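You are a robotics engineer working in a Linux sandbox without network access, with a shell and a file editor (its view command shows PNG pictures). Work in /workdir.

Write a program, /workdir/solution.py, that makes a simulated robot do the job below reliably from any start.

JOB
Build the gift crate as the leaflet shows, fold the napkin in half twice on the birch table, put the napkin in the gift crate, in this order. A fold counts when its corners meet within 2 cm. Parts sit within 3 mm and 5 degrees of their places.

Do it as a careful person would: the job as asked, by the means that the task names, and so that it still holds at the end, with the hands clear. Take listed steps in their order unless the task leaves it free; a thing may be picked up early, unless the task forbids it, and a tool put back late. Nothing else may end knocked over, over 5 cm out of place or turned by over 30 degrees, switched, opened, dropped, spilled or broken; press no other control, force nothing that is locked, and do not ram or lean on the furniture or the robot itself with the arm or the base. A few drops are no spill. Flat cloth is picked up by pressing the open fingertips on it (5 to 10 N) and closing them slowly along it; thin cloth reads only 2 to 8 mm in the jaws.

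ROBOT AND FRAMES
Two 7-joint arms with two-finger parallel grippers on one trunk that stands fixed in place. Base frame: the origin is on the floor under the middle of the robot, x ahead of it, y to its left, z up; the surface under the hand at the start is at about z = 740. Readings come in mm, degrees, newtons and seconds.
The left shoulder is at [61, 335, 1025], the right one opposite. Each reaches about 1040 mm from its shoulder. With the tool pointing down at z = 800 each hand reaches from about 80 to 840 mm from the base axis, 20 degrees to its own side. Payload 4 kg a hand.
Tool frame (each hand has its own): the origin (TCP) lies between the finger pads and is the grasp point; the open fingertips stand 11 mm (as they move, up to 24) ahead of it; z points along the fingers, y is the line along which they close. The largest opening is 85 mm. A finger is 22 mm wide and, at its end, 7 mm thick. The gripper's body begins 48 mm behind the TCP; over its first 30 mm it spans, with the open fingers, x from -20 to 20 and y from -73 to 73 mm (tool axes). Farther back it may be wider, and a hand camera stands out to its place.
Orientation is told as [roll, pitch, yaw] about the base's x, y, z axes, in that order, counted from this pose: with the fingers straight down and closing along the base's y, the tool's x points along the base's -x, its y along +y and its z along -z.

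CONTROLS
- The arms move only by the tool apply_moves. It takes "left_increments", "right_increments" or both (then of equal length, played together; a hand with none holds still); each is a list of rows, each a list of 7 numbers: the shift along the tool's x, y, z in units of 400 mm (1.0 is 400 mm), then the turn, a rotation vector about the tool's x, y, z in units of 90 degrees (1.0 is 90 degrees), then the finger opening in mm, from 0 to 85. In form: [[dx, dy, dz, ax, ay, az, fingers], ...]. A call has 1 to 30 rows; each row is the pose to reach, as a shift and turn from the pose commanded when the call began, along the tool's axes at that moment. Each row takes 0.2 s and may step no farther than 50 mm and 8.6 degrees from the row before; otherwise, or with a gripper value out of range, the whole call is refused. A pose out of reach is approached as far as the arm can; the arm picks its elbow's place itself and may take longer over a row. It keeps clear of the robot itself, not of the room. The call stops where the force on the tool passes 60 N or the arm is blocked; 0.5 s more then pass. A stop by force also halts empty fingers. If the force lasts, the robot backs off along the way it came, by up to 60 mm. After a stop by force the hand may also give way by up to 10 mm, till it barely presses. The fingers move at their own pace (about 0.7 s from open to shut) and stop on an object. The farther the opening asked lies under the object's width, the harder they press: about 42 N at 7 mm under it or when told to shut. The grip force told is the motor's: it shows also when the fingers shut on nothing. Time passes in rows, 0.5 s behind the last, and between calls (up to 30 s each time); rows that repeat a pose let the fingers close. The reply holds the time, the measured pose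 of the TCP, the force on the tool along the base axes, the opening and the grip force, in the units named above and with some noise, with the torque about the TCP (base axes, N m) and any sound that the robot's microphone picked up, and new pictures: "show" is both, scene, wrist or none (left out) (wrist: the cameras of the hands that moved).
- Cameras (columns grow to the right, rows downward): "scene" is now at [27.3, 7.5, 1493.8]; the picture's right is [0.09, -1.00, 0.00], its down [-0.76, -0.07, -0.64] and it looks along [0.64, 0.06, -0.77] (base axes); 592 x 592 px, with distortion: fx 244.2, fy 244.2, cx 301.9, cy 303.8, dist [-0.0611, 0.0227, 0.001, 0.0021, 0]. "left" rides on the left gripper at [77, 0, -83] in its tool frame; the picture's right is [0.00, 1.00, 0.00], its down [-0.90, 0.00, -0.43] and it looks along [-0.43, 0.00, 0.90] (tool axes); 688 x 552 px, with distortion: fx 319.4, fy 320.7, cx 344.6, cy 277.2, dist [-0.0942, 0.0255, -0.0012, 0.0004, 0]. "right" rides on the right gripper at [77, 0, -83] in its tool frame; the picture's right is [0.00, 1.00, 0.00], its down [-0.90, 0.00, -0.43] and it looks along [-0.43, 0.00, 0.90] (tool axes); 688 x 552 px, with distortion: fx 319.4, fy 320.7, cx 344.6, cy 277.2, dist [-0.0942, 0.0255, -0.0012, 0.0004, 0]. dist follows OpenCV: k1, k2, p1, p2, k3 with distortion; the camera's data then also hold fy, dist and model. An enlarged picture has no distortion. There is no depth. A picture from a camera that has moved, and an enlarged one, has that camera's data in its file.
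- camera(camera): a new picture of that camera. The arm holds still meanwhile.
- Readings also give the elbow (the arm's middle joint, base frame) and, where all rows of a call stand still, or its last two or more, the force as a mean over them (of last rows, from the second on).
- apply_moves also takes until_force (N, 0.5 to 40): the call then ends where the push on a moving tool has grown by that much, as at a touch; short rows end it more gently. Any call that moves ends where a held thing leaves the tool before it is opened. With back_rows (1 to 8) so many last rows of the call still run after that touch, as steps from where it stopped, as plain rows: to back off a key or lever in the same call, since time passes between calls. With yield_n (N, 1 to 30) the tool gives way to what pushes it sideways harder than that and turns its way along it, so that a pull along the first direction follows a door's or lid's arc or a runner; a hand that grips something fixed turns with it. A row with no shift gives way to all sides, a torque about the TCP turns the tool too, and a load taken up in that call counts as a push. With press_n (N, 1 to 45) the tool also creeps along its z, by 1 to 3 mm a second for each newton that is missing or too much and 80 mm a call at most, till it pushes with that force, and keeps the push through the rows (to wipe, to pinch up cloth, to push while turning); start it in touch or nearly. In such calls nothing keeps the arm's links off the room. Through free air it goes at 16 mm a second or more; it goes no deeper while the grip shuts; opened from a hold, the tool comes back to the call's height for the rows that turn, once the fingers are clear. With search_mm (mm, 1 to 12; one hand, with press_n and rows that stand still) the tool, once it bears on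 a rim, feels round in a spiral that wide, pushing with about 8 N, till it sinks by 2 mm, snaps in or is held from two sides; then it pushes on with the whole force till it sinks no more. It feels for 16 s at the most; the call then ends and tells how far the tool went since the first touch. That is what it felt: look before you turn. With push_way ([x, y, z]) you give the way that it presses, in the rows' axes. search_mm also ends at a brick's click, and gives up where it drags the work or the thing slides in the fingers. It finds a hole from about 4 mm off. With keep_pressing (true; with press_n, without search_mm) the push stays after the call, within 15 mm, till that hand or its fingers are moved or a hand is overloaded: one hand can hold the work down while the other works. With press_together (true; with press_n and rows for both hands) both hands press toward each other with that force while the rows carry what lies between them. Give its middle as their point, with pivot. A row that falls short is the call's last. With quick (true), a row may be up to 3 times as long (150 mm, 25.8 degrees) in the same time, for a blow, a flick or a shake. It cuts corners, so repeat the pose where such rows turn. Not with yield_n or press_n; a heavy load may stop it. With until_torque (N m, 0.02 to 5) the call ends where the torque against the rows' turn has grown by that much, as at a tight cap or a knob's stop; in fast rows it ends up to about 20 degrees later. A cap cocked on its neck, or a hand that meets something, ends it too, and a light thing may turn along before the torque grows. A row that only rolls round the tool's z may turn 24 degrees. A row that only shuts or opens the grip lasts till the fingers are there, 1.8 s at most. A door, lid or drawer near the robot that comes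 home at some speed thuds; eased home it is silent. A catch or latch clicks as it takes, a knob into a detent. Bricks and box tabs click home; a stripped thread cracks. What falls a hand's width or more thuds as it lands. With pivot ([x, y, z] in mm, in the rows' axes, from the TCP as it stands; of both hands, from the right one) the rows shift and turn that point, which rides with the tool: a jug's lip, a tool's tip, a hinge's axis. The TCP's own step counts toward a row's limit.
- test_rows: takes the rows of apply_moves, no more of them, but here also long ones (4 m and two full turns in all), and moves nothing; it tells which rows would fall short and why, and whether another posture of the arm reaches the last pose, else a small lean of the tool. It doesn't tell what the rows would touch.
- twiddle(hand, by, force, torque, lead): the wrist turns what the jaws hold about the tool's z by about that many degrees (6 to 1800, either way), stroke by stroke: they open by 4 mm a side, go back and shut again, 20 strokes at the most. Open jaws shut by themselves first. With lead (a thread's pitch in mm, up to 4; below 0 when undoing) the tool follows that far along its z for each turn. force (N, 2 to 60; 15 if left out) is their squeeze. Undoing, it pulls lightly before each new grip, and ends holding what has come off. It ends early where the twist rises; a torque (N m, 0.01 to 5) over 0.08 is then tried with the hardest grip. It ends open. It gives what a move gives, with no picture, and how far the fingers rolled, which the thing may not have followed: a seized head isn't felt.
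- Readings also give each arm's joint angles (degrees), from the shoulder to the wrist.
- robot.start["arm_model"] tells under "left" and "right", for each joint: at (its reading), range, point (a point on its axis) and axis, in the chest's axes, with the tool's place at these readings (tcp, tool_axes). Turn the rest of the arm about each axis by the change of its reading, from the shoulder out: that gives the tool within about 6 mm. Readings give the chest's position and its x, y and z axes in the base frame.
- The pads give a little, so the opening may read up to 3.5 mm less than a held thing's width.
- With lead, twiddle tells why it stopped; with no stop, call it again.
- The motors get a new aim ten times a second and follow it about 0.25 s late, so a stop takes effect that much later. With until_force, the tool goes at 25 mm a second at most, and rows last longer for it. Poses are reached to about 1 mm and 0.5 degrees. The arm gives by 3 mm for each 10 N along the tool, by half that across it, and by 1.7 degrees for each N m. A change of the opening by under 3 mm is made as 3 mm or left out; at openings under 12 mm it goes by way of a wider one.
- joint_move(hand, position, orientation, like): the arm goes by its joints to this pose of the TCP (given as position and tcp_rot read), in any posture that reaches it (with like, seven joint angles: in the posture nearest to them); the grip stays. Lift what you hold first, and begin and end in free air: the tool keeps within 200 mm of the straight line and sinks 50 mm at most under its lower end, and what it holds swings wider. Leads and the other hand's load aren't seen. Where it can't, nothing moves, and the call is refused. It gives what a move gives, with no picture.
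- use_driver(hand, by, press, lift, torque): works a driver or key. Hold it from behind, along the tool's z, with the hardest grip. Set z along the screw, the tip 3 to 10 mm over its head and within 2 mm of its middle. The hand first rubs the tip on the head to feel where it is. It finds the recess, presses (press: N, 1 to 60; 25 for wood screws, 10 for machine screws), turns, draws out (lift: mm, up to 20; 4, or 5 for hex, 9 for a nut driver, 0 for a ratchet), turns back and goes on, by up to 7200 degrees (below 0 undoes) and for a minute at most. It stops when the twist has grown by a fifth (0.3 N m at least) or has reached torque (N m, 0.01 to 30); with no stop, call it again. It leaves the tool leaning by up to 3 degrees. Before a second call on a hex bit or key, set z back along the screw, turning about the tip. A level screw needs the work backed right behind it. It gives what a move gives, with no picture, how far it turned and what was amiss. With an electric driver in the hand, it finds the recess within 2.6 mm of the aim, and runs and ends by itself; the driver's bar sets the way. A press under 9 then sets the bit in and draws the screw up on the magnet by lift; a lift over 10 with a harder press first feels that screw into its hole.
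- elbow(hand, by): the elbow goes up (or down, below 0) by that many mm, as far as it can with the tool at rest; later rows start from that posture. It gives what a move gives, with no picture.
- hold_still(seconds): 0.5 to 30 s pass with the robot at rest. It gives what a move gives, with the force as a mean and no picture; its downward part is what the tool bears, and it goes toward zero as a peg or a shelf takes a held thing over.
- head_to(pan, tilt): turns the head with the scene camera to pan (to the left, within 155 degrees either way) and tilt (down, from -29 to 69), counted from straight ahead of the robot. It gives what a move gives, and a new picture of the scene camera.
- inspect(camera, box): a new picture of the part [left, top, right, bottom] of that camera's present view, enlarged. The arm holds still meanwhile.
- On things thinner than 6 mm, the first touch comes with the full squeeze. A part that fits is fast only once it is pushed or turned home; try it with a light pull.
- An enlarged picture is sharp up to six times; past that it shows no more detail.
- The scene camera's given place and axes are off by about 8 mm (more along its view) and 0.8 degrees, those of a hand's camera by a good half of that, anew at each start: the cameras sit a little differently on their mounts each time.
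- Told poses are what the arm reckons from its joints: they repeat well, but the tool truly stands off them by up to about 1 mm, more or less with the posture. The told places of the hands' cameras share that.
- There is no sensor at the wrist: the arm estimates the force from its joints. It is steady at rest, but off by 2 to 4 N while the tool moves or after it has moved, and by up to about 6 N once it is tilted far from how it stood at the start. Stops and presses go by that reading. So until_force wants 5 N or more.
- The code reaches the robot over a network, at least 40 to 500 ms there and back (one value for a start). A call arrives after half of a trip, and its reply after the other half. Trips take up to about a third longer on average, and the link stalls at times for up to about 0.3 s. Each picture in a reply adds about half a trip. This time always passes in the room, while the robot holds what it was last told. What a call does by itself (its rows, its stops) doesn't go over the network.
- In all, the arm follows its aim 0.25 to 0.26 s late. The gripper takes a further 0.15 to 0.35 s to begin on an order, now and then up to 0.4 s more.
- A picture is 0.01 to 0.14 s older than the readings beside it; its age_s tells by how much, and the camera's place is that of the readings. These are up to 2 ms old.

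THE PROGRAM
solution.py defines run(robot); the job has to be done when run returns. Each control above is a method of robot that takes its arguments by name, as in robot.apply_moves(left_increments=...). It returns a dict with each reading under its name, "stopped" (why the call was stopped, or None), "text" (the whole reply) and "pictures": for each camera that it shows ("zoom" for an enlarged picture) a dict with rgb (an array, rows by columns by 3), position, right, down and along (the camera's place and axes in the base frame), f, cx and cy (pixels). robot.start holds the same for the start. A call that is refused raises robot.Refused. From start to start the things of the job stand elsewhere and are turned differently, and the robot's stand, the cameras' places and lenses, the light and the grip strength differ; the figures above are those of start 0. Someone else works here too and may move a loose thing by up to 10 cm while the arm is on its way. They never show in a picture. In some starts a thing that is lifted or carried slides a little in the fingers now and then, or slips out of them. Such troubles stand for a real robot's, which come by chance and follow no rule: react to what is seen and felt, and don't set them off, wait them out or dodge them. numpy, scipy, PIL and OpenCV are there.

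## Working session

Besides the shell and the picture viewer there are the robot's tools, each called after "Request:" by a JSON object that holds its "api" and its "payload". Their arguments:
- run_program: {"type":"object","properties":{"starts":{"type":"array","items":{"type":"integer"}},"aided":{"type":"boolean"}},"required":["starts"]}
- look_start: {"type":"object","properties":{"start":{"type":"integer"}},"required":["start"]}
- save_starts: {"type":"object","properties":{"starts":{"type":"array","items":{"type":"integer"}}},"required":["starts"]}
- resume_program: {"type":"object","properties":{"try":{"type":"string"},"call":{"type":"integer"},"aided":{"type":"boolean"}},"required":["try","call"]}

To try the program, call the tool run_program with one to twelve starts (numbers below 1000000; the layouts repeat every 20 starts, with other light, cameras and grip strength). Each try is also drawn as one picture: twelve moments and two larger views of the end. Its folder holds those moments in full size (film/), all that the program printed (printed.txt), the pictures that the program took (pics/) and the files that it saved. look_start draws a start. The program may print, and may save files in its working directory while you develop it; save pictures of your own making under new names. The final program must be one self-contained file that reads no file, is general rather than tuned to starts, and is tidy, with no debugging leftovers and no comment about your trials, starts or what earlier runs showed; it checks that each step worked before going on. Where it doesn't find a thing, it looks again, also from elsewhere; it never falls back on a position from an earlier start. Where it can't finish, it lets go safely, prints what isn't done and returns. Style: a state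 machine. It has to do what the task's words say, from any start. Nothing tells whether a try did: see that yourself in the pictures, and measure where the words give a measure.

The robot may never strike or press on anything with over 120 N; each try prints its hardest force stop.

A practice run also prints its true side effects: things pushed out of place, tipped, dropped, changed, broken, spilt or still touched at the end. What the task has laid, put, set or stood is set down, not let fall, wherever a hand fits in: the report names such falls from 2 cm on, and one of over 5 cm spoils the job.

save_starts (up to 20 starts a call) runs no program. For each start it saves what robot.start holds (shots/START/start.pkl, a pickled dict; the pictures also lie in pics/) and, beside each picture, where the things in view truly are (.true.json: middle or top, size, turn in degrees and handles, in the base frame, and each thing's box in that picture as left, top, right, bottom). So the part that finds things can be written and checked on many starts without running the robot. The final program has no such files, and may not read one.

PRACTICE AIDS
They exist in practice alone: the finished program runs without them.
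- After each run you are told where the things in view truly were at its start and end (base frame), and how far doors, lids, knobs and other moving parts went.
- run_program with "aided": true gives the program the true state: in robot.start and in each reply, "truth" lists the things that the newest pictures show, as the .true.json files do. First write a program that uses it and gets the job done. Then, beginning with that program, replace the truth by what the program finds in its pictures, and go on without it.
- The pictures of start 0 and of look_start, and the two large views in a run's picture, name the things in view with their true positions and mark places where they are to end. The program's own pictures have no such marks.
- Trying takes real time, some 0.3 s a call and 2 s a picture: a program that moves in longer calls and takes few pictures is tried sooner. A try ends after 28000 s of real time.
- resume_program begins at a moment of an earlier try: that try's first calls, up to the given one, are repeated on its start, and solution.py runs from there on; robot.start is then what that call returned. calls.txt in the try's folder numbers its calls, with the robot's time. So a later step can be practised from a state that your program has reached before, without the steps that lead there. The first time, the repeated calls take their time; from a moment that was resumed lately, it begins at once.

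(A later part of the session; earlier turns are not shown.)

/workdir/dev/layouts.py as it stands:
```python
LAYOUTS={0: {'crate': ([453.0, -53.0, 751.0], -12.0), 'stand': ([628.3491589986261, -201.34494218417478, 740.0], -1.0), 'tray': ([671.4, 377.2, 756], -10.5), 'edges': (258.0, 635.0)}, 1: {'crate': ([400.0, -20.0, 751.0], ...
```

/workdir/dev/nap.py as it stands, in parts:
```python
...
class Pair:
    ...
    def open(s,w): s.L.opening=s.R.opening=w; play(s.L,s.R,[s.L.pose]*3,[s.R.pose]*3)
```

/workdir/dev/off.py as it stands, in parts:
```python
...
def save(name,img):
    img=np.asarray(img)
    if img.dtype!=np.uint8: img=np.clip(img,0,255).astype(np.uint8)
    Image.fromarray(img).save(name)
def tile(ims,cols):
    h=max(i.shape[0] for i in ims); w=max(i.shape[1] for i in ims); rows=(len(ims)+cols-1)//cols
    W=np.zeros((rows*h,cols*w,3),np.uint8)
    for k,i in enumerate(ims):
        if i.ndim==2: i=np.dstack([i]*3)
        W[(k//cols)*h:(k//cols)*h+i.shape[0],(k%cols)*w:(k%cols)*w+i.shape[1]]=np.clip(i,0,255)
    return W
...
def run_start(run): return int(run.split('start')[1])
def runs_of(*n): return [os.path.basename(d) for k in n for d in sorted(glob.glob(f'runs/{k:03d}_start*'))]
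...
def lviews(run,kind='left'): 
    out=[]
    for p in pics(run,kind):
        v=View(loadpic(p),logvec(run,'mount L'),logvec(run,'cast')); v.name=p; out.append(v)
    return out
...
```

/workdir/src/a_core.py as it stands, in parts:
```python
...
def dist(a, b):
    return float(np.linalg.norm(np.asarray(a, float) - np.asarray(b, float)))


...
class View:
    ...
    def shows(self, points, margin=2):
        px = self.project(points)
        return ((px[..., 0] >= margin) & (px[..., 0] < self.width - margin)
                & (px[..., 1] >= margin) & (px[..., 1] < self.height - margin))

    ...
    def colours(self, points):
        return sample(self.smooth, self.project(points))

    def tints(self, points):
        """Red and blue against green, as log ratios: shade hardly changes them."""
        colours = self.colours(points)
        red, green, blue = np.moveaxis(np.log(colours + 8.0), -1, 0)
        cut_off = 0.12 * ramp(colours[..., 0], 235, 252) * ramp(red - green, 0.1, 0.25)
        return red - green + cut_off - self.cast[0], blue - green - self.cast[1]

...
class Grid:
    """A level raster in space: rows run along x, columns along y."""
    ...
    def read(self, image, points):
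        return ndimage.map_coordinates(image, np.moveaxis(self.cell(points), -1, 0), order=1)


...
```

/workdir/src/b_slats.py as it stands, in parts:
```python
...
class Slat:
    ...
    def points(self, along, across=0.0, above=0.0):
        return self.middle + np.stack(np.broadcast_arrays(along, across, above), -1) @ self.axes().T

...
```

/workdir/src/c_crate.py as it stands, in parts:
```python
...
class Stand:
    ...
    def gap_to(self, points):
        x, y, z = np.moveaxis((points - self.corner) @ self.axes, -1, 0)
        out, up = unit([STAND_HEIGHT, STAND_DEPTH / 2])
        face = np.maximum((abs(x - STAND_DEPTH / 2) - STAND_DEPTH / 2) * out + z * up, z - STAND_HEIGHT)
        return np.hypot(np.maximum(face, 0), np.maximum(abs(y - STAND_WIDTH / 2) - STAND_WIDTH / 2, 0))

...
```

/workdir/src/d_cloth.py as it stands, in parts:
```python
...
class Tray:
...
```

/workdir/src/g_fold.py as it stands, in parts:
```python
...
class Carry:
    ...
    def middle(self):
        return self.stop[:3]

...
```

```bash
cd /workdir && cat dev/layouts.py | cut -c1-400; cat dev/lib38.py dev/lib50.py dev/lib51.py; cat dev/uv.py; cat dev/s2; cat dev/lg; cat dev/mark; cat dev/lastpics.py; ls runs | tail -30
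```

```text
LAYOUTS={0: {'crate': ([453.0, -53.0, 751.0], -12.0), 'stand': ([628.3491589986261, -201.34494218417478, 740.0], -1.0), 'tray': ([671.4, 377.2, 756], -10.5), 'edges': (258.0, 635.0)}, 1: {'crate': ([400.0, -20.0, 751.0], 17.0), 'stand': ([572.3491589986261, -172.34494218417478, 740.0], -1.0), 'tray': ([614.9, 460.7, 756], -10.9), 'edges': (208.0, 685.0)}, 2: {'crate': ([412.0, -24.0, 751.0], -12.0
def layout(robot):
    c=thing(robot.start,'gift crate') or thing(robot.camera(camera='scene'),'gift crate')
    return min(LAYOUTS,key=lambda s:dist(LAYOUTS[s]['crate'][0][:2],c['centre'][:2]))
def quick(robot,fresh=True):
    w=Work(robot); w.built=0; L,R=w.left,w.right
    if fresh:
        L.rise(1060); L.go((np.array([400, 420, 1080.0]), tool_axes(40)))
        R.rise(1060); R.take_posture(np.array([450, -380, 1060.0]), -90)
    w.layout=layout(robot) if fresh else int(LAY); S=LAYOUTS[w.layout]; w.crate=Crate(*S['crate']); w.stand=Stand(*S['stand']); f=Folder(w)
    f.near_edge,f.left_edge=S['edges']; f.tray=Tray(*S['tray']); crate_end=w.crate.pegs()[:,1].max()+20; f.lane=max(crate_end+215,min(f.left_edge-285,335))
    if fresh: L.take_posture(f.over_table(430,300,320),90)
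    return w,f
def scratch(body,fresh=True):
    def run(robot):
        w,f=quick(robot,fresh)
        try: body(w,f,robot)
        except (Interrupted,Trouble) as e:
            dbg('int',e); [dbg('int',st(h),h.reply[h.side+'_elbow']) for h in f.hands]
            for h in f.hands: dbg('int',[l for l in h.reply['text'].split('\n') if 'row' in l])
            for h in f.hands: h.look()
    return run
def snatch2(f,at,turned,opening,height,to):
    left=f.left; robot=f.work.robot
    ahead, aside = heading(f.tray.yaw), heading(f.tray.yaw + 90)
    crest = f.tray.middle + ahead * at[0] + aside * at[1]
    axes = tool_axes(f.tray.yaw + turned)
    pose = left.within_reach(at_height(crest, f.work.table_z + height),axes)
    f.travel(left, raised(pose, 70), opening); left.go(pose, step=12); left.opening = 0.0
    left.note(robot.apply_moves(left_increments=[[0.0] * 6 + [float(w)] for w in (*range(opening-8,15,-8), 0, 0, 0)]))
    dbg('snatch',at,left.width,left.tip.round(),tc(robot))
    x=f.near_edge+to[0]; y=f.lane+to[1]
    f.pull(f.over_table(*crest[:2],45),f.over_table(*(crest-ahead*70)[:2],35),f.over_table(x,y,25),f.over_table(x,y,5))
    f.let_go(left,opening=40); dbg('pulled',x,y,tc(robot))
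def calibrate_on_pegs(views, crate, built=0):
    """A camera's mount error, from pictures of a crate whose pose is about known, and the pegs' fit in the poorest."""
    values = np.zeros(10)
    for reach in (14, 4, 2):
        seen = [fit_crate([view], crate, built, reach, range(4)) for view in views]
        pixels = [view.project(found.pegs() + UP * PEG_HEIGHT) for view, (found, _) in zip(views, seen)]

        def errors(values):
            tips = Crate(crate.middle + values[6:9], crate.yaw + values[9]).pegs() + UP * PEG_HEIGHT
            for view in views:
                view.set_mount(values[:6])
            missed = [view.project(tips) - found for view, found in zip(views, pixels)]
            return np.concatenate([np.ravel(missed), values / [10, 10, 10, 1, 1, 1, 4, 4, 3, 1]])

        values = optimize.least_squares(errors, values, loss="cauchy", f_scale=reach / 2).x
        dbg('pegs', values, np.std(errors(values)[:-10]))
    return values[:6], min(fits.mean() for _, fits in seen)


def resumed(body):
    def run(robot):
        w,f=restore(robot); f.fold_lane=max(w.crate.pegs()[:,1].max()+205,230)
        try: body(w,f,robot)
        except (Interrupted,Trouble) as e:
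            dbg('int',e); [dbg('int',st(h)) for h in f.hands]
            for h in f.hands: dbg('int',[l for l in h.reply['text'].split('\n') if 'row' in l])
    return run
# usage: uv.py run# ; corners relative to c3 as (u out, v hem, z)
exec(open('dev/off.py').read())
import ast
for r in runs_of(*map(int,sys.argv[1].split(','))):
    if not os.path.exists(f'runs/{r}/log.txt'): continue
    out=[]; n=0
    for l in open(f'runs/{r}/log.txt'):
        key=l.split()[0] if l.strip() else ''
        if key=='VAR': out.append(l.strip().replace("'","")); continue
        if key in('TROUBLE','INTERRUPTED','int'): out.append('\n   '+l.strip()[:110]); continue
        m=re.search(r'T(\[\[.*?\]\])',l)
        if not m or key not in ('plough','patted','IN','END','dressed')+tuple(sys.argv[2:]): continue
        C=np.array(ast.literal_eval(m.group(1)),float); al=max(dist(a,b) for a in C for b in C)
        lab=key[:3]+(' '+l.split()[1] if key=='plough' else '')
        if al>250:
            d=[C[0]-C[3],C[1]-C[2]]; out.append(f"\n   {lab} half "+' '.join(f'{x[0]:.0f},{x[1]:.0f},{x[2]:.0f}' for x in d)); continue
        yaw=-90+tcrate(run_start(r)).yaw if C[:,2].min()>750.5 and C[:,1].mean()<150 else 0
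        yaw=nearest_turn(yaw,-90,90) if yaw else 0
        D=(C-C[3])@turn(UP,yaw); out.append(f"\n   {lab} "+' | '.join(f'{x[1]:.0f},{-x[0]:.0f},{x[2]:.0f}' for x in D[:3])+f'  ={al:.0f}')
    print(r[4:],''.join(out).replace('-0,','0,'))
bash /workdir/dev/sh $1 "$2" 190 | sed 's/^plough \(\[[^]]*\]\) \[[^]]*\]/pl \1/; s/ d03=[0-9]* d12=[0-9]*//; s/## runs\///' | grep -v "^$" | cut -c1-${3:-130}
cd /workdir; d=$(ls -d runs/* | tail -1); echo $d; tail -n +6 $d/log.txt | sed 's/ d03=[0-9]* d12=[0-9]*//; s/, /,/g; s/array//g; s/np.float64//g' | grep -v "^carried\|^hands gap\|^survey" | cut -c1-${1:-170}
cd /workdir; for d in runs/$(printf %03d $1)_*; do echo -n "$d: "; grep MARK $d/log.txt | while read a n t; do echo -n "$n=$(awk -v t=$t '$2+0<=t+0.051 {c=$1} END {print c}' $d/calls.txt) "; done; echo; done
# usage: lastpics.py run# "z-2 z-1 l-4 r-1 ..." cols width
exec(open('dev/off.py').read())
ims=[]; W=int(sys.argv[4]) if len(sys.argv)>4 else 480
for r in runs_of(*map(int,sys.argv[1].split(','))):
    if len(sys.argv)>5 and r.split('start')[1] not in sys.argv[5].split(): continue
    for k in sys.argv[2].split():
        P=pics(r,dict(z='zoom',l='left',r='right',s='scene')[k[0]])
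        try: im=Image.open(P[int(k[1:])]).convert('RGB')
        except IndexError: ims.append(np.zeros((5,5,3))); continue
        im=np.array(im.resize((W,int(W*im.height/im.width)))); cv2.putText(im,r[4:]+' '+k,(4,14),0,0.5,(255,255,255)); ims.append(im)
save('v/a.png',tile(ims,int(sys.argv[3])))
107_start172
107_start174
107_start176
108_start171
109_start171
110_start171
111_start180
111_start182
111_start184
111_start185
111_start188
111_start189
111_start193
111_start194
111_start195
111_start197
111_start198
111_start199
112_start200
112_start201
112_start202
112_start203
112_start206
112_start207
112_start210
112_start211
112_start212
112_start213
112_start217
112_start219
```

```bash
cd /workdir && cat runs/112_start202/log.txt | cut -c1-250 | head -20; ls runs/112_start202 runs/112_start202/pics | head -40; cat runs/112_start211/log.txt | cut -c1-250 | head -30
```

```text
VAR 2 {'HALF_PRESS': (2, 16), 'QUARTER_PRESS': (3, 20)}
- get_to_know
MARK built 12.5
pegs [-2.84 -2.17 -1.72  0.4   0.    0.17 -0.25  0.28  0.02  0.15] 0.5172297477616074
pegs [-3.33 -2.34 -1.81  0.43  0.07  0.24 -0.25  0.19 -0.02  0.14] 0.3486196934084042
pegs [-4.57 -3.81 -2.12  0.22  0.25  0.26  0.21  0.45 -0.01  0.1 ] 0.5387639112385464
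mount L [-4.57 -3.81 -2.12  0.22  0.25  0.26] 0.235708799213171
cast [ 0.16 -0.06]
edges 207.0 682.0 335
- draw_out
tray [616.72 454.7  756.  ] 3.0 0.19367154070309267 cloth [10.87 -7.03  6.  ] -3.6618794456240105 6066.0
snatch 0.0
- spread_near
survey 2256 0 (0, 0) [611. 403. 742.] -11 33 21 T[[597, 538, 745], [570, 358, 756], [722, 331, 745], [754, 509, 745]] d03=160 d12=155 all=242
TROUBLE the corners lie too close together
runs/112_start202:
calls.txt
film
film.png
log.txt
pics
printed.txt
solution.py

runs/112_start202/pics:
000_left.json
000_left.png
000_right.json
000_right.png
000_scene.json
000_scene.png
012_left.json
012_left.png
014_left.json
014_left.png
017_left.json
017_left.png
019_left.json
019_left.png
022_left.json
022_left.png
026_left.json
026_left.png
029_left.json
029_left.png
043_left.json
043_left.png
VAR 11 {'HALF_PRESS': (1.2, 7), 'QUARTER_PRESS': (2, 9)}
- get_to_know
MARK built 24.8
pegs [  2.76  -7.99  14.16  -0.92   0.24   0.42  -0.79  -3.26 -15.08  -0.05] 4.566017786597193
pegs [ 7.39 -5.25 15.61 -0.29 -0.39 -0.18  1.36  1.27 -0.68 -0.14] 1.6616374352355021
pegs [11.52 -2.92 16.45  0.16 -0.97 -0.32  0.35  0.78  0.01  0.02] 0.9659023436272454
mount L [11.52 -2.92 16.45  0.16 -0.97 -0.32] 0.10600571800023317
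cast [ 0.04 -0.05]
edges 266.0 512.0 227.0
- draw_out
tray [657.42 321.51 756.  ] -3.0 0.4367636714662826 cloth [ 10.31 -12.51   6.  ] 3.4197771842933156 19869.0
snatch 2.5
- spread_near
survey 42404 2 (1, 2) [437. 250. 742.] 25 260 193 T[[300, 343, 748], [306, 134, 741], [601, 230, 759], [460, 417, 741]] d03=176 d12=311 all=322
hands gap 70.34894962953048
dragged [array([288., 369., 742.]), array([288.,  86., 741.])]
- spread_far
survey 1 0 (0, 0) [ 236. -188.  742.] 0 120 120 T[[264, 122, 0], [275, 88, 12], [187, 370, 16], [269, 386, 1]] d03=264 d12=295 all=298
TROUBLE the corners lie too close together
```

```bash
cd /workdir && rm -f v/a.png; python3 dev/lastpics.py 112 "l-3 l-2 l-1" 3 520 "202 211"; cat dev/off.py | head -60
```

```text
import json,glob,os,pickle,sys,time
import numpy as np
from PIL import Image
def loadpic(png):
    d=json.load(open(png[:-4]+'.json')); d['rgb']=np.array(Image.open(png).convert('RGB')); return d
def pics(run,kind='*'): return sorted(glob.glob(f'runs/{run}/pics/*_{kind}.png'))
def truth(s): return json.load(open(f'shots/{s%20}/pics/000_scene.true.json'))['things']
for f in sorted(glob.glob('src/*.py')): exec(compile(open(f).read(),f,'exec'))
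np.set_printoptions(precision=2,suppress=True,linewidth=200)
def save(name,img):
    img=np.asarray(img)
    if img.dtype!=np.uint8: img=np.clip(img,0,255).astype(np.uint8)
    Image.fromarray(img).save(name)
def tile(ims,cols):
    h=max(i.shape[0] for i in ims); w=max(i.shape[1] for i in ims); rows=(len(ims)+cols-1)//cols
    W=np.zeros((rows*h,cols*w,3),np.uint8)
    for k,i in enumerate(ims):
        if i.ndim==2: i=np.dstack([i]*3)
        W[(k//cols)*h:(k//cols)*h+i.shape[0],(k%cols)*w:(k%cols)*w+i.shape[1]]=np.clip(i,0,255)
    return W
import re
def run_mount(run):
    for l in open(f'runs/{run}/log.txt'):
        if l.startswith('mount'): return np.array(re.findall(r'-?\d+\.?\d*',l[l.index('['):l.index(']')]),float)
def run_start(run): return int(run.split('start')[1])
def runs_of(*n): return [os.path.basename(d) for k in n for d in sorted(glob.glob(f'runs/{k:03d}_start*'))]
def tslat(t):
    c=np.array(t['centre'])+UP*4.8; return Slat(t['name'].split()[0],[c+heading(t['yaw'])*104*e for e in (-1,1)])
def tcrate(s):
    c=[t for t in truth(s) if t['name']=='gift crate' and 'centre' in t][0]; return Crate(at_height(c['centre'],751),c['yaw']+90)
def tstand(s):
    l=[t for t in truth(s) if t['name']=='crate leaflet'][0]; a=l['yaw']+90
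    return Stand(at_height(np.array(l['centre'])-heading(a)*93-heading(a+90)*210,740),a)
def tool_of(v):
    told=np.column_stack([v.picture[k] for k in ("right","down","along")])
    a=np.radians(25.5); C=np.array([[0,1,0],[-np.cos(a),0,-np.sin(a)],[-np.sin(a),0,np.cos(a)]]).T
    axes=told@C.T; return np.array(v.picture['position'])-axes@[77,0,-83],axes
def held_pics(run):
    m=run_mount(run); P=pics(run,'right'); cast=colour_cast(View(loadpic(P[2]),m),tstand(run_start(run))); out=[]
    for p in P:
        z=json.load(open(p[:-4]+'.json'))['position'][2]
        if 885<z<945:
            v=View(loadpic(p),m,cast); pos,ax=tool_of(v); v.name=p
            for c in ('purple','orange'):
                if paint(v,pos+np.array([[x,y,17] for x in (30,50,70) for y in (-5,5)])@ax.T,c).mean()>0.8: out.append((v,(pos,ax),c))
    return out
def logvec(run,key):
    for l in open(f'runs/{run}/log.txt'):
        if l.startswith(key): return np.array(re.findall(r'-?\d+\.?\d*',l[l.index('['):l.index(']')]),float)
def lviews(run,kind='left'): 
    out=[]
    for p in pics(run,kind):
        v=View(loadpic(p),logvec(run,'mount L'),logvec(run,'cast')); v.name=p; out.append(v)
    return out
def up(img): return img[::-1,::-1]
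```

View /workdir/v/a.png

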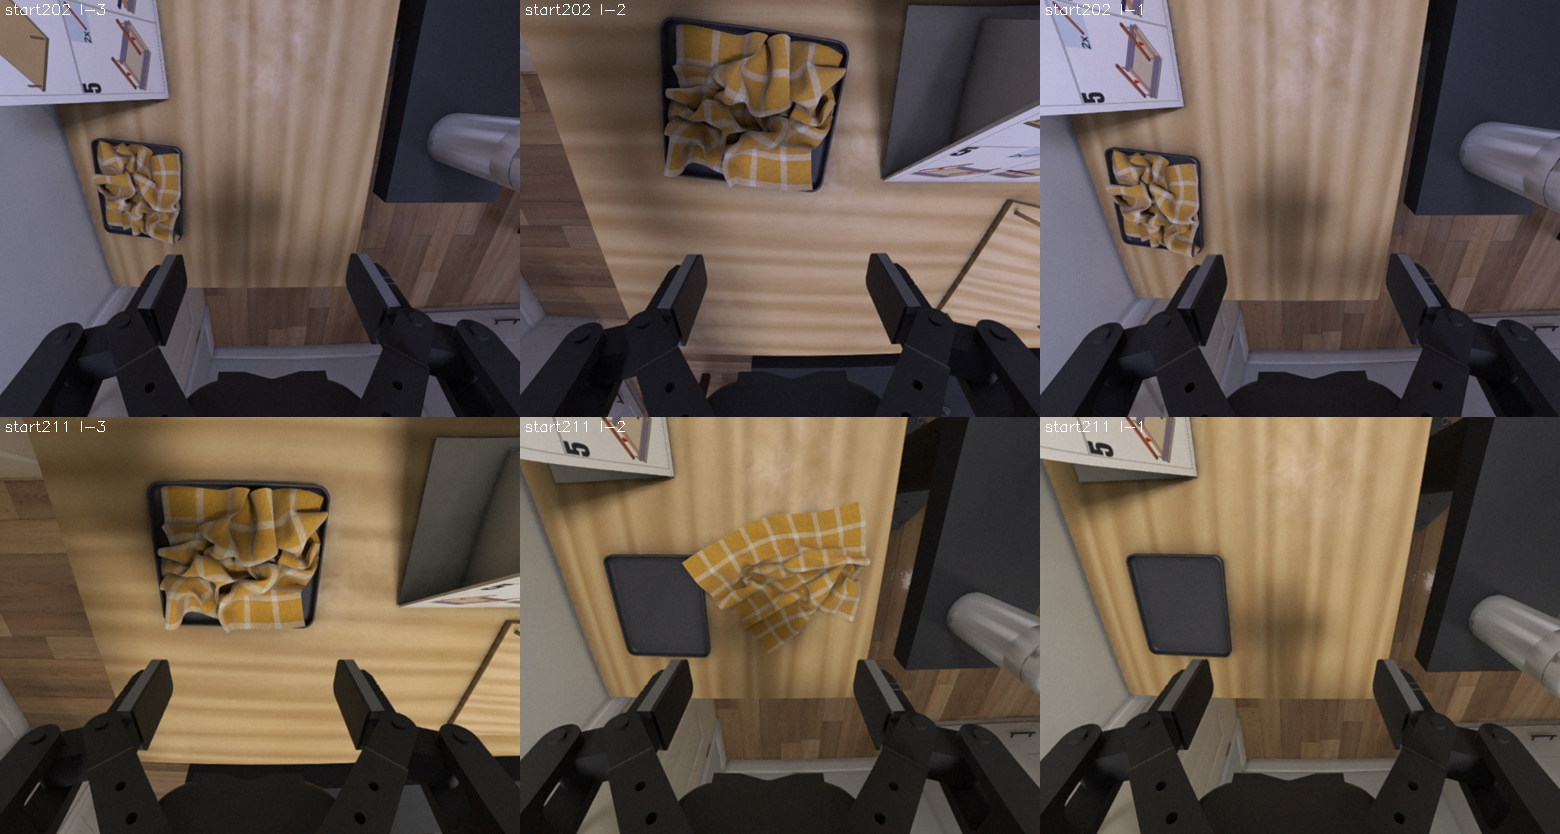

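```bash
cd /workdir && ls runs/112_start211/film; tail -22 runs/112_start211/calls.txt | cut -c1-200; cat runs/112_start211/printed.txt | head; rm -f v/a.png; python3 - <<'E'
exec(open('dev/off.py').read())
F=sorted(glob.glob('runs/112_start211/film/*.png'))
ims=[np.array(Image.open(f).convert('RGB').resize((500,375))) for f in F[-8:-2]]
print(F[-8:-2])
save('v/a.png',tile(ims,3))
E
```

```text
00_0s.png
01_18s.png
02_24s.png
03_39s.png
04_47s.png
05_78s.png
06_84s.png
07_95s.png
08_102s.png
09_114s.png
10_123s.png
11_135s.png
35 98.3 s apply_moves
36 101.9 s apply_moves
37 103.3 s apply_moves
38 104.5 s apply_moves
39 105.5 s apply_moves
40 106.4 s apply_moves
41 107.2 s apply_moves
42 108.0 s apply_moves
43 108.8 s apply_moves
44 112.1 s apply_moves
45 112.9 s apply_moves
46 113.7 s apply_moves
47 114.5 s apply_moves
48 115.4 s apply_moves
49 118.7 s apply_moves
50 122.7 s apply_moves
51 124.5 s apply_moves
52 128.0 s apply_moves
53 129.9 s apply_moves
54 133.3 s apply_moves
55 134.8 s apply_moves
56 134.9 s camera
['runs/112_start211/film/04_47s.png', 'runs/112_start211/film/05_78s.png', 'runs/112_start211/film/06_84s.png', 'runs/112_start211/film/07_95s.png', 'runs/112_start211/film/08_102s.png', 'runs/112_start211/film/09_114s.png']
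```

View /workdir/v/a.png

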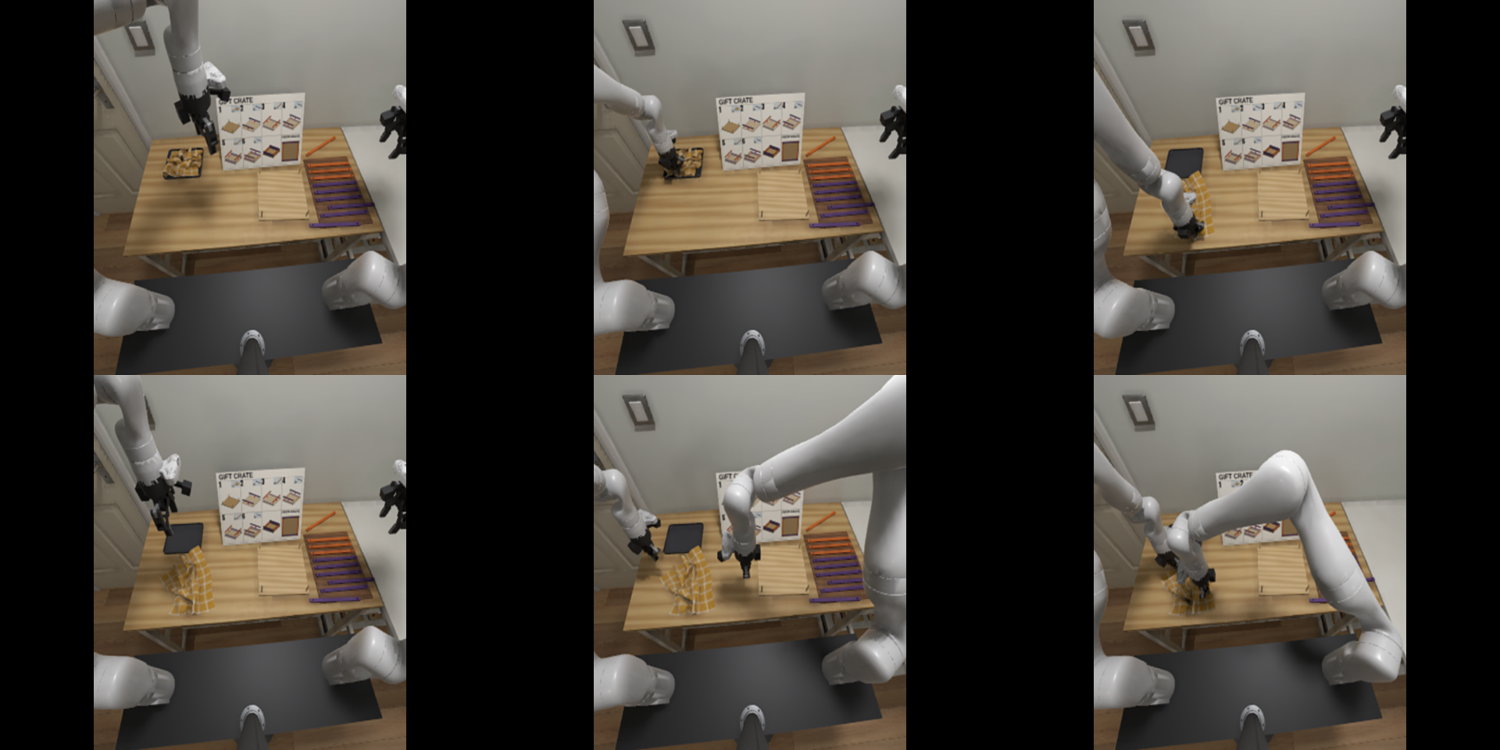

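```bash
cd /workdir && python3 dev/uv.py 111 down hang | cut -c1-120 | grep -v "^   pat" | head -130
```

```text
start180 VAR 0 {PATS: [(1, 8)]}
   plo 4.8 half -3,0,10 -6,-1,0
   plo 4.4 2,3,4 | 5,5,6 | -9,-3,8  =16
   han 9,4,5 | 12,10,12 | 2,22,27  =35
   dow 11,1,6 | 11,-3,7 | 1,-12,8  =17
   IN 12,2,6 | 12,-2,6 | 1,-11,8  =17
   END 12,2,6 | 12,-2,6 | 1,-11,8  =17
start182 VAR 2 {PATS: [(-1, 8), (1, 8)]}
   plo 3.6 half -2,3,1 -9,0,0
   plo 4.8 4,2,1 | 6,5,2 | -6,-4,8  =16
   han 12,2,10 | 2,31,10 | -6,30,23  =38
   dow 12,0,1 | 8,-1,2 | -4,-9,7  =20
   IN 13,-1,0 | 10,-2,2 | -2,-10,7  =18
   END 13,-1,0 | 10,-2,2 | -2,-10,7  =18
start184 VAR 4 {PATS: [(1, 8)]}
   plo 2.5 half -1,4,4 -2,7,1
   plo 2.8 7,2,2 | 15,-9,1 | 1,-18,6  =21
   han 11,-3,10 | 35,22,23 | 18,59,39  =73
   dow 16,3,5 | -4,12,2 | -17,-16,2  =38
   IN 16,3,4 | 1,13,2 | -10,-13,4  =30
   END 16,3,4 | 1,13,2 | -10,-13,4  =30
start185 VAR 5 {PATS: [(-1, 8), (1, 8)]}
   plo 4.7 half 2,4,0 -7,0,0
   plo 3.9 5,-2,0 | 3,1,4 | -9,-10,8  =18
   han 11,-4,13 | 2,24,14 | -6,23,28  =37
   dow 9,1,0 | 5,2,3 | -5,-11,12  =22
   IN 9,1,0 | 5,3,3 | -4,-11,12  =21
   END 9,1,0 | 5,3,3 | -4,-11,12  =21
start188 VAR 8 {PATS: [(1, 8)]}
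   plo 3.8 half 0,3,1 -10,2,0
   plo 3.5 6,1,1 | 5,4,1 | -4,-7,7  =15
   han 15,18,14 | 7,28,15 | -2,26,27  =38
   dow 16,-1,0 | 12,-1,2 | 1,-10,7  =18
   IN 16,-1,0 | 12,-1,2 | 1,-10,8  =19
   END 16,-1,0 | 12,-1,2 | 1,-10,8  =19
start189 VAR 9 {PATS: [(1, 8)]}
   plo 3.1 half 2,0,0 -6,-4,1
   plo 4.0 1,-1,1 | 1,4,1 | -10,-8,7  =17
   han 16,-4,5 | 25,16,13 | 10,25,24  =36
   dow 18,-2,0 | 22,-8,1 | 0,-11,11  =24
   IN 18,-1,0 | 21,-7,1 | 0,-11,9  =23
   END 18,-1,0 | 21,-7,1 | 0,-11,9  =23
start193 VAR 13 {PATS: [(-1, 8), (1, 8)]}
   plo 2.0 half 1,4,0 -6,4,4
   plo 2.8 7,-1,1 | -85,-39,4 | -188,59,1  =204
   han -12,-6,1 | -13,7,19 | -46,64,10  =79
   dow -41,-8,3 | -15,-27,5 | -155,-36,3  =159
   IN -41,-7,3 | -14,-26,5 | -158,-37,3  =162
   END -41,-7,3 | -14,-26,5 | -158,-37,3  =162
start194 VAR 14 {PATS: [(-1, 8), (1, 8)]}
   plo 2.8 half -3,0,1 -3,5,23
   plo 3.6 0,3,1 | 1,4,3 | -8,-6,3  =13
   han 6,2,6 | 4,26,14 | 6,27,34  =44
   dow 12,2,1 | 15,-6,2 | 8,-19,3  =21
   IN 12,2,1 | 14,-5,2 | 8,-18,3  =20
   END 12,2,1 | 14,-5,2 | 8,-18,3  =20
start195 VAR 15 {PATS: [(1, 8)]}
   plo 3.6 half 0,0,2 -7,-2,0
   plo 4.3 1,0,1 | 2,5,2 | -9,-6,8  =17
   han 5,3,6 | 3,25,12 | -3,27,30  =40
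   dow 11,1,1 | 13,-4,3 | 2,-15,8  =20
   IN 11,2,1 | 13,-3,3 | 2,-15,8  =21
   END 11,2,1 | 13,-3,3 | 2,-15,8  =21
start197 VAR 17 {PATS: [(-1, 8), (1, 8)]}
   plo 4.9 half 0,3,1 -4,-2,0
   plo 3.6 4,0,0 | 1,-5,2 | -6,-20,7  =23
   han 21,1,22 | 8,22,35 | 11,37,60  =71
   dow 29,-18,-1 | 21,-27,0 | 18,-44,7  =48
   IN 29,-18,-1 | 23,-28,0 | 19,-44,7  =49
   END 29,-18,-1 | 23,-28,0 | 19,-44,7  =49
start198 VAR 18 {PATS: [(1, 8)]}
   plo 3.6 half 0,2,1 -3,-3,0
   plo 4.0 4,0,1 | 8,1,2 | -2,-11,8  =17
   han 6,-1,5 | 10,6,12 | 6,15,30  =34
   dow 13,1,2 | 15,-2,2 | 6,-15,8  =18
   IN 13,1,2 | 15,-2,2 | 6,-14,8  =17
   END 13,1,2 | 15,-2,2 | 6,-14,8  =17
start199 VAR 19 {PATS: [(-1, 8), (1, 8)]}
   plo 2.4 half 3,3,0 -15,-1,0
   plo 6.8 9,-2,0 | 25,3,1 | 16,-2,11  =25
   han 20,-2,13 | 31,28,1 | 21,51,7  =56
   dow 46,19,0 | 60,22,0 | 50,19,9  =64
   IN 47,20,0 | 60,23,0 | 50,20,10  =64
   END 47,20,0 | 60,23,0 | 50,20,10  =64
```

```bash
cd /workdir && cat > dev/t17.py <<'E'
exec(open('dev/off.py').read()); exec(open('dev/layouts.py').read())
def dbg(*a): pass
rows=[]
for r in runs_of(84,104,105,106,107,111,112):
    try:
        L=open(f'runs/{r}/log.txt').read()
        if 'mount L' not in L or '\ncast' not in L: continue
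        V=lviews(r)
    except Exception as e: continue
    S=LAYOUTS[run_start(r)%20]; T=Tray(*S['tray'])
    cand=[v for v in V if dist(v.position[:2],T.middle[:2])<130 and v.position[2]<1090]
    if not cand: continue
    v=cand[0]
    g=Grid(T.middle-170,T.middle+170,760,2); gap=T.gap_to(g.points); red,blue=v.tints(g.points); br=v.colours(g.points)[...,0]
    ins=(gap<-15)&v.shows(g.points); ins&=br>0.6*np.percentile(br[ins],80)
    ring=(gap>12)&(gap<45)&v.shows(g.points)&(g.points[...,0]<T.middle[0]+40)
    rows.append((np.percentile(blue[ins],30),r,v.cast,np.percentile(blue[ins],[10,30,60,90]),np.percentile(red[ins],[50,90]),np.percentile(blue[ring],[3,50,97]),np.median(red[ring]),np.median(br[ins])))
rows.sort(key=lambda x:x[0])
for x in rows[:6]+rows[len(rows)//2-2:len(rows)//2+2]+rows[-10:]: print(*[np.round(y,2) if not isinstance(y,str) else y for y in x[1:]])
print(len(rows))
E
python3 dev/t17.py; python3 dev/uv.py 111 survey | grep "start\|half" | cut -c1-80
```

```text
107_start160 [ 0.02 -0.11] [-0.82 -0.73 -0.39 -0.19] [0.21 0.27] [-0.39 -0.3  -0.2 ] 0.15 96.26
112_start210 [ 0.07 -0.15] [-0.79 -0.71 -0.38 -0.18] [0.21 0.26] [-0.35 -0.28 -0.2 ] 0.14 171.18
107_start161 [ 0.04 -0.12] [-0.79 -0.71 -0.37 -0.18] [0.21 0.26] [-0.36 -0.29 -0.19] 0.15 176.34
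084_start117 [ 0.04 -0.11] [-0.79 -0.7  -0.37 -0.17] [0.2  0.26] [-0.35 -0.28 -0.18] 0.14 175.67
107_start162 [ 0.04 -0.1 ] [-0.79 -0.7  -0.37 -0.19] [0.22 0.27] [-0.35 -0.29 -0.22] 0.15 158.41
107_start171 [ 0.   -0.08] [-0.79 -0.7  -0.37 -0.18] [0.21 0.26] [-0.35 -0.27 -0.18] 0.14 173.06
084_start109 [ 0.01 -0.05] [-0.76 -0.68 -0.37 -0.17] [0.21 0.26] [-0.34 -0.27 -0.17] 0.14 136.62
112_start217 [ 0.02 -0.03] [-0.76 -0.68 -0.37 -0.17] [0.2  0.25] [-0.34 -0.27 -0.18] 0.13 179.77
111_start194 [ 0.05 -0.13] [-0.79 -0.68 -0.35 -0.17] [0.2  0.26] [-0.34 -0.27 -0.11] 0.14 169.0
111_start193 [-0.   -0.05] [-0.76 -0.68 -0.35 -0.17] [0.2  0.26] [-0.33 -0.27 -0.2 ] 0.13 146.32
111_start195 [ 0.04 -0.08] [-0.78 -0.66 -0.34 -0.17] [0.2  0.27] [-0.34 -0.27 -0.19] 0.14 163.05
107_start166 [ 0.01 -0.08] [-0.76 -0.66 -0.34 -0.17] [0.2  0.25] [-0.33 -0.26 -0.05] 0.13 154.24
107_start143 [ 0.06 -0.1 ] [-0.76 -0.66 -0.35 -0.17] [0.2  0.25] [-0.34 -0.27 -0.2 ] 0.14 201.61
084_start114 [ 0.04 -0.08] [-0.78 -0.66 -0.31 -0.17] [0.2  0.26] [-0.33 -0.27 -0.2 ] 0.14 111.7
084_start107 [ 0.06 -0.1 ] [-0.77 -0.66 -0.34 -0.18] [0.2  0.26] [-0.34 -0.28 -0.2 ] 0.14 156.11
112_start206 [ 0.04 -0.07] [-0.76 -0.66 -0.33 -0.16] [0.2  0.26] [-0.34 -0.26 -0.04] 0.13 158.62
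084_start132 [ 0.02 -0.06] [-0.75 -0.66 -0.34 -0.17] [0.2  0.26] [-0.33 -0.26 -0.19] 0.13 155.89
107_start174 [ 0.04 -0.07] [-0.76 -0.66 -0.33 -0.17] [0.2  0.26] [-0.33 -0.27 -0.07] 0.14 143.75
111_start198 [ 0.03 -0.09] [-0.76 -0.64 -0.33 -0.17] [0.19 0.25] [-0.33 -0.27 -0.19] 0.13 172.09
112_start202 [ 0.16 -0.06] [-0.55 -0.49 -0.16  0.02] [0.08 0.12] [-0.14 -0.07  0.01] 0.0 126.02
47
start180 VAR 0 {PATS: [(1, 8)]}
   sur half -294,76,-14 -300,-24,-24
   sur half -318,18,8 -310,-83,-5
   sur half -316,-10,9 -317,1,-4
   sur half -1,1,10 -8,1,0
   plo 4.8 half -3,0,10 -6,-1,0
start182 VAR 2 {PATS: [(-1, 8), (1, 8)]}
   sur half -243,16,0 -304,-48,-1
   sur half -252,-16,0 -301,-110,-2
   sur half -314,-11,0 -315,-2,-3
   sur half -1,4,1 -8,3,0
   plo 3.6 half -2,3,1 -9,0,0
start184 VAR 4 {PATS: [(1, 8)]}
   sur half -193,27,6 -306,31,-11
   sur half -255,20,-26 -300,-78,-20
   sur half -316,0,-11 -312,-3,-14
   sur half 1,6,4 -1,5,0
   plo 2.5 half -1,4,4 -2,7,1
start185 VAR 5 {PATS: [(-1, 8), (1, 8)]}
   sur half -217,0,-16 -312,15,0
   sur half -216,-68,1 -298,-51,-23
   sur half -254,-38,0 -317,1,-7
   sur half 3,4,0 -7,2,0
   plo 4.7 half 2,4,0 -7,0,0
start188 VAR 8 {PATS: [(1, 8)]}
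   sur half -244,-6,0 -316,-39,-1
   sur half -249,-32,0 -309,-87,-1
   sur half -310,-8,0 -316,0,-1
   sur half 2,7,1 -7,4,0
   plo 3.8 half 0,3,1 -10,2,0
start189 VAR 9 {PATS: [(1, 8)]}
   sur half -228,-10,0 -297,-67,-1
   sur half -230,-46,4 -298,-104,-13
   sur half -274,-21,0 -317,-9,-1
   sur half 3,0,0 -7,-2,1
   plo 3.1 half 2,0,0 -6,-4,1
start193 VAR 13 {PATS: [(-1, 8), (1, 8)]}
   sur half -234,64,0 -301,-47,0
   sur half -264,0,0 -304,-103,0
   sur half -310,-10,0 -315,-1,-2
   sur half 2,6,1 -6,6,0
   plo 2.0 half 1,4,0 -6,4,4
start194 VAR 14 {PATS: [(-1, 8), (1, 8)]}
   sur half -183,5,-20 -306,-3,-1
   sur half -193,-32,0 -311,-68,-1
   sur half -258,-10,0 -314,8,-3
   sur half -2,1,1 -3,3,0
   plo 2.8 half -3,0,1 -3,5,23
start195 VAR 15 {PATS: [(1, 8)]}
   sur half -193,-6,0 -308,-72,0
   sur half -206,-35,0 -303,-103,-1
   sur half -267,-14,0 -315,3,-2
   sur half 0,0,2 -6,1,0
   plo 3.6 half 0,0,2 -7,-2,0
start197 VAR 17 {PATS: [(-1, 8), (1, 8)]}
   sur half -235,-1,0 -305,-69,0
   sur half -247,-37,-63 -303,-93,-11
   sur half -315,-13,-3 -316,-8,-1
   sur half 2,5,1 -5,-2,1
   plo 4.9 half 0,3,1 -4,-2,0
start198 VAR 18 {PATS: [(1, 8)]}
   sur half -175,-40,0 -312,-7,-1
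   sur half -174,-56,0 -310,-69,-1
   sur half -257,-10,0 -314,4,-3
   sur half 1,3,1 -4,0,1
   plo 3.6 half 0,2,1 -3,-3,0
start199 VAR 19 {PATS: [(-1, 8), (1, 8)]}
   sur half -221,79,0 -316,-4,-1
   sur half -243,-1,0 -307,-89,-1
   sur half -276,-13,0 -316,1,-3
   sur half 4,5,0 -4,8,1
   plo 2.4 half 3,3,0 -15,-1,0
```

```bash
cd /workdir && python3 dev/uv.py 107,111,112 | grep -v "^   IN\|^   END" | awk '/^start/{printf "\n%s", substr($0,6,75); next} {sub(/^ +/,""); if ($1=="plo" && $3=="half") printf " | H%s", $2; else if ($1=="plo") printf " | Q%s %s", $2, $NF; else if ($1=="pat") printf " pat%s", $NF; else printf " %s", substr($0,1,30)}'; echo; ls dev/old; grep -l "arcsin" dev/e*.py dev/old/* dev/lib*.py
```

```text
143 VAR 3 {near: 20, inset: 42} {inset: 43, look: False} | H[9.6] | H[10.4]
160 VAR 0 {near: 20, inset: 30} {inset: 43, look: False} | H[4.1] | Q[6.4] =15
161 VAR 1 {near: 45, inset: 30} {inset: 43, look: False} | H[3.9] | Q[4.5] =20
162 VAR 2 {near: 70, inset: 30} {inset: 43, look: False} | H[4.1] | Q[3.2] =22
166 VAR 6 {near: 45, inset: 42} {inset: 43, look: False} | H[3.3] | Q[3.6] =34
167 VAR 7 {near: 70, inset: 42} {inset: 43, look: False} | H[3.0] | Q[3.4] =20
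169 VAR 9 {near: 20, inset: 30} {inset: 56, look: False} | H[5.0] | Q[4.0] =20
170 VAR 10 {near: 45, inset: 30} {inset: 56, look: False} | H[4.0] | Q[3.6] =23
171 VAR 11 {near: 70, inset: 30} {inset: 56, look: False} | H[4.4] | Q[5.6] =21
172 VAR 12 {near: 20, inset: 42} {inset: 56, look: False} | H[3.0] | Q[4.2] =41
174 VAR 14 {near: 45, inset: 42} {inset: 56, look: False} | H[6.6] | Q[3.5] =27
176 VAR 16 {near: 70, inset: 42} {inset: 56, look: False} | H[3.6] | Q[4.4] =19
180 VAR 0 {PATS: [(1, 8)]} | H4.8 pat=12 | Q4.4 =16
182 VAR 2 {PATS: [(-1, 8), (1, 8)]} | H3.6 pat=22 pat=14 | Q4.8 =16
184 VAR 4 {PATS: [(1, 8)]} | H2.5 pat=19 | Q2.8 =21
185 VAR 5 {PATS: [(-1, 8), (1, 8)]} | H4.7 pat=22 pat=16 | Q3.9 =18
188 VAR 8 {PATS: [(1, 8)]} | H3.8 pat=11 | Q3.5 =15
189 VAR 9 {PATS: [(1, 8)]} | H3.1 pat=16 | Q4.0 =17
193 VAR 13 {PATS: [(-1, 8), (1, 8)]} | H2.0 pat=202 pat=202 | Q2.8 =204
194 VAR 14 {PATS: [(-1, 8), (1, 8)]} | H2.8 pat=13 pat=10 | Q3.6 =13
195 VAR 15 {PATS: [(1, 8)]} | H3.6 pat=15 | Q4.3 =17
197 VAR 17 {PATS: [(-1, 8), (1, 8)]} | H4.9 pat=22 pat=17 | Q3.6 =23
198 VAR 18 {PATS: [(1, 8)]} | H3.6 pat=16 | Q4.0 =17
199 VAR 19 {PATS: [(-1, 8), (1, 8)]} | H2.4 pat=25 pat=24 | Q6.8 =25
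200 VAR 0 {HALF_PRESS: (1.5, 12), QUARTER_PRESS: (2.3, 14)} | H3.2 pat=37 | Q2.9 =36
201 VAR 1 {HALF_PRESS: (1.2, 7), QUARTER_PRESS: (2, 9)} | H3.5 pat=15 | Q8.3 =17 | Qundone =15 | Q7.0 =16 | Qundone =16 | Q3.5 =18
202 VAR 2 {HALF_PRESS: (2, 16), QUARTER_PRESS: (3, 20)} TROUBLE the corners lie too cl
203 VAR 3 {HALF_PRESS: (1.5, 12), QUARTER_PRESS: (2.3, 14)} | H2.8 pat=39 | Q2.8 =34
206 VAR 6 {HALF_PRESS: (1.2, 7), QUARTER_PRESS: (2, 9)} | H2.8 pat=29 | Q3.9 =29
207 VAR 7 {HALF_PRESS: (2, 16), QUARTER_PRESS: (3, 20)} | H2.8 pat=11 | Q8.0 =11 int [] int [] TROUBLE stopped
210 VAR 10 {HALF_PRESS: (1.5, 12), QUARTER_PRESS: (2.3, 14)} | H8.5 | Hundone | H9.5 | Hundone | H9.2 | Hundone | H8.8 | Hundone | H8.5 | Hundone | H8.5 | Hundone | H8.5 | Hundone | H8.5 | Hundone TROUBLE pinch_half keeps faili
211 VAR 11 {HALF_PRESS: (1.2, 7), QUARTER_PRESS: (2, 9)} TROUBLE the corners lie too cl
212 VAR 12 {HALF_PRESS: (2, 16), QUARTER_PRESS: (3, 20)} | H3.6 pat=17 | Q4.0 =15
213 VAR 13 {HALF_PRESS: (1.5, 12), QUARTER_PRESS: (2.3, 14)} | H2.4 | Hundone | H3.2 pat=9 | Q3.2 =12
217 VAR 17 {HALF_PRESS: (1.2, 7), QUARTER_PRESS: (2, 9)} | H4.4 pat=19 | Q7.7 =18 | Qundone =14 | Q4.4 =16
219 VAR 19 {HALF_PRESS: (2, 16), QUARTER_PRESS: (3, 20)} | H8.4 | Hundone | H8.1 | Hundone | H4.8 pat=17 | Q7.6 =16 int [] int [] TROUBLE stopped
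lib51.py
lib52.py
dev/old/lib52.py
```

```bash
cd /workdir && python3 dev/uv.py 111,112 QUARTER | grep -v "^   IN\|TROUB\|int \[" | awk '/^start/{printf "\n%s", substr($0,6,3); next} {sub(/^ +/,""); gsub(/ \| /,"|"); if ($1=="plo" && $3=="half") {if ($2!="undone") printf " H%s(%s %s)", $2,$4,$5;} else if ($1=="plo") {if ($2!="undone") printf "\n      Q%s %s", $2, $3} else if ($1=="pat") printf "  p %s", $2; else if ($1=="QUA") printf "  F %s", $2; else printf "  E %s %s", $2,$3}' | cut -c1-200
```

```text
180 H4.8(-3,0,10 -6,-1,0)  F 1,4,6|6,4,8|-6,-2,16  p 3,3,4|7,4,6|-4,0,7
      Q4.4 2,3,4|5,5,6|-9,-3,8  E 12,2,6|12,-2,6|1,-11,8 =17
182 H3.6(-2,3,1 -9,0,0)  F 4,2,1|8,3,2|-5,-4,17  p 4,2,1|8,3,2|-7,-3,17  p 4,2,1|7,4,2|-5,-1,7
      Q4.8 4,2,1|6,5,2|-6,-4,8  E 13,-1,0|10,-2,2|-2,-10,7 =18
184 H2.5(-1,4,4 -2,7,1)  F 6,2,4|9,-9,3|-2,-17,17  p 6,2,3|15,-10,1|1,-16,7
      Q2.8 7,2,2|15,-9,1|1,-18,6  E 16,3,4|1,13,2|-10,-13,4 =30
185 H4.7(2,4,0 -7,0,0)  F 4,-2,0|3,0,6|-11,-5,16  p 4,-2,0|3,0,6|-11,-6,16  p 4,-2,0|3,1,4|-9,-3,10
      Q3.9 5,-2,0|3,1,4|-9,-10,8  E 9,1,0|5,3,3|-4,-11,12 =21
188 H3.8(0,3,1 -10,2,0)  F 4,0,1|5,2,4|-6,-3,16  p 6,1,1|6,3,2|-4,0,6
      Q3.5 6,1,1|5,4,1|-4,-7,7  E 16,-1,0|12,-1,2|1,-10,8 =19
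189 H3.1(2,0,0 -6,-4,1)  F 0,-1,0|2,5,1|-13,1,11  p 0,-2,1|1,6,1|-13,3,8
      Q4.0 1,-1,1|1,4,1|-10,-8,7  E 18,-1,0|21,-7,1|0,-11,9 =23
193 H2.0(1,4,0 -6,4,4)  F 7,-1,1|-84,-39,4|-183,57,2  p 7,-1,1|-84,-39,4|-186,60,1  p 7,-1,1|-84,-39,4|-186,60,1
      Q2.8 7,-1,1|-85,-39,4|-188,59,1  E -41,-7,3|-14,-26,5|-158,-37,3 =162
194 H2.8(-3,0,1 -3,5,23)  F 0,3,1|2,6,3|-5,3,8  p 0,3,1|1,6,2|-10,3,8  p 1,3,1|1,6,3|-9,4,3
      Q3.6 0,3,1|1,4,3|-8,-6,3  E 12,2,1|14,-5,2|8,-18,3 =20
195 H3.6(0,0,2 -7,-2,0)  F 1,0,2|4,6,2|-12,0,16  p 1,-1,1|3,6,2|-10,3,8
      Q4.3 1,0,1|2,5,2|-9,-6,8  E 11,2,1|13,-3,3|2,-15,8 =21
197 H4.9(0,3,1 -4,-2,0)  F 4,0,1|1,3,2|-13,-2,14  p 4,0,1|0,3,2|-14,-2,14  p 4,0,1|1,3,1|-11,-1,8
      Q3.6 4,0,0|1,-5,2|-6,-20,7  E 29,-18,-1|23,-28,0|19,-44,7 =49
198 H3.6(0,2,1 -3,-3,0)  F 3,0,2|7,5,2|-9,2,14  p 3,0,1|8,6,2|-7,4,8
      Q4.0 4,0,1|8,1,2|-2,-11,8  E 13,1,2|15,-2,2|6,-14,8 =17
199 H2.4(3,3,0 -15,-1,0)  F 9,-3,1|24,2,6|10,-7,20  p 9,-3,1|24,3,5|10,-5,20  p 9,-3,0|24,3,0|13,-5,14
      Q6.8 9,-2,0|25,3,1|16,-2,11  E 47,20,0|60,23,0|50,20,10 =64
200 H3.2(2,2,0 -13,2,0)  F 6,-1,0|31,-26,0|12,-13,15  p 6,-1,0|32,-19,0|17,-17,2
      Q2.9 5,-1,0|31,-19,0|16,-17,2  E 11,2,0|23,0,0|-44,45,3 =81
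201 H3.5(1,3,0 -9,0,0)  F 5,-1,0|10,11,0|-3,4,18  p 5,-1,0|9,12,0|-1,7,10
      Q8.3 6,-2,0|8,12,0|-2,6,12
      Q7.0 5,-1,0|6,11,0|-3,3,11
      Q3.5 6,-1,0|7,7,0|-2,-4,11  E 15,0,0|18,-2,1|4,-5,8 =18
202
203 H2.8(3,4,1 -12,-2,-3)  F 7,-2,0|27,-27,9|-3,-15,21  p 8,-2,0|25,-30,4|4,-19,12
      Q2.8 8,0,1|23,-24,8|2,-13,11  E 31,56,0|51,45,1|10,58,2 =68
206 H2.8(0,6,1 -4,8,17)  F 11,1,0|24,-7,0|-4,-14,6  p 11,1,0|24,-6,0|-4,-13,4
      Q3.9 12,1,0|24,-6,0|-3,-16,6  E 19,3,0|36,-8,0|-2,-12,6 =39
207 H2.8(2,6,0 -10,9,23)  F 7,-1,0|9,4,1|1,-2,12  p 8,-1,0|9,5,1|2,0,8
      Q8.0 7,-1,0|7,7,1|1,1,8
210 H8.5(3,6,0 -9,4,0) H9.5(2,6,0 -6,3,0) H9.2(3,5,0 -5,3,0) H8.8(2,5,0 -5,3,0) H8.5(2,5,0 -5,4,0) H8.5(2,5,0 -5,4,0) H8.5(2,4,0 -8,4,13) H8.5(2,5,0 -9,4,13)
211
212 H3.6(-1,2,1 -8,3,0)  F 3,2,1|14,7,3|4,2,16  p 4,2,1|15,8,2|7,4,7
      Q4.0 4,1,1|14,4,2|6,1,7  E 15,-4,0|14,7,0|8,3,7 =16
213 H2.4(2,5,0 -5,8,24) H3.2(2,5,0 -9,12,11)  F 6,-1,0|9,-2,2|1,-8,13  p 6,-1,0|9,-2,2|2,-6,3
      Q3.2 6,0,0|9,-1,2|1,-10,3  E 31,-20,0|26,-17,0|18,-25,3 =37
217 H4.4(4,2,3 1,-3,0)  F 3,-3,4|2,7,3|-12,4,12  p 4,-4,3|1,7,2|-12,6,4
      Q7.7 5,-4,3|1,6,2|-12,3,5
      Q4.4 5,-3,3|1,6,2|-10,-6,4  E 22,-11,0|19,-11,1|3,-18,5 =24
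219 H8.4(0,1,1 -1,-1,0) H8.1(0,2,1 0,0,0) H4.8(0,2,1 -3,1,0)  F 3,1,1|16,5,1|1,4,10  p 3,1,1|15,7,1|1,6,2
      Q7.6 3,1,1|14,7,1|0,5,2
```

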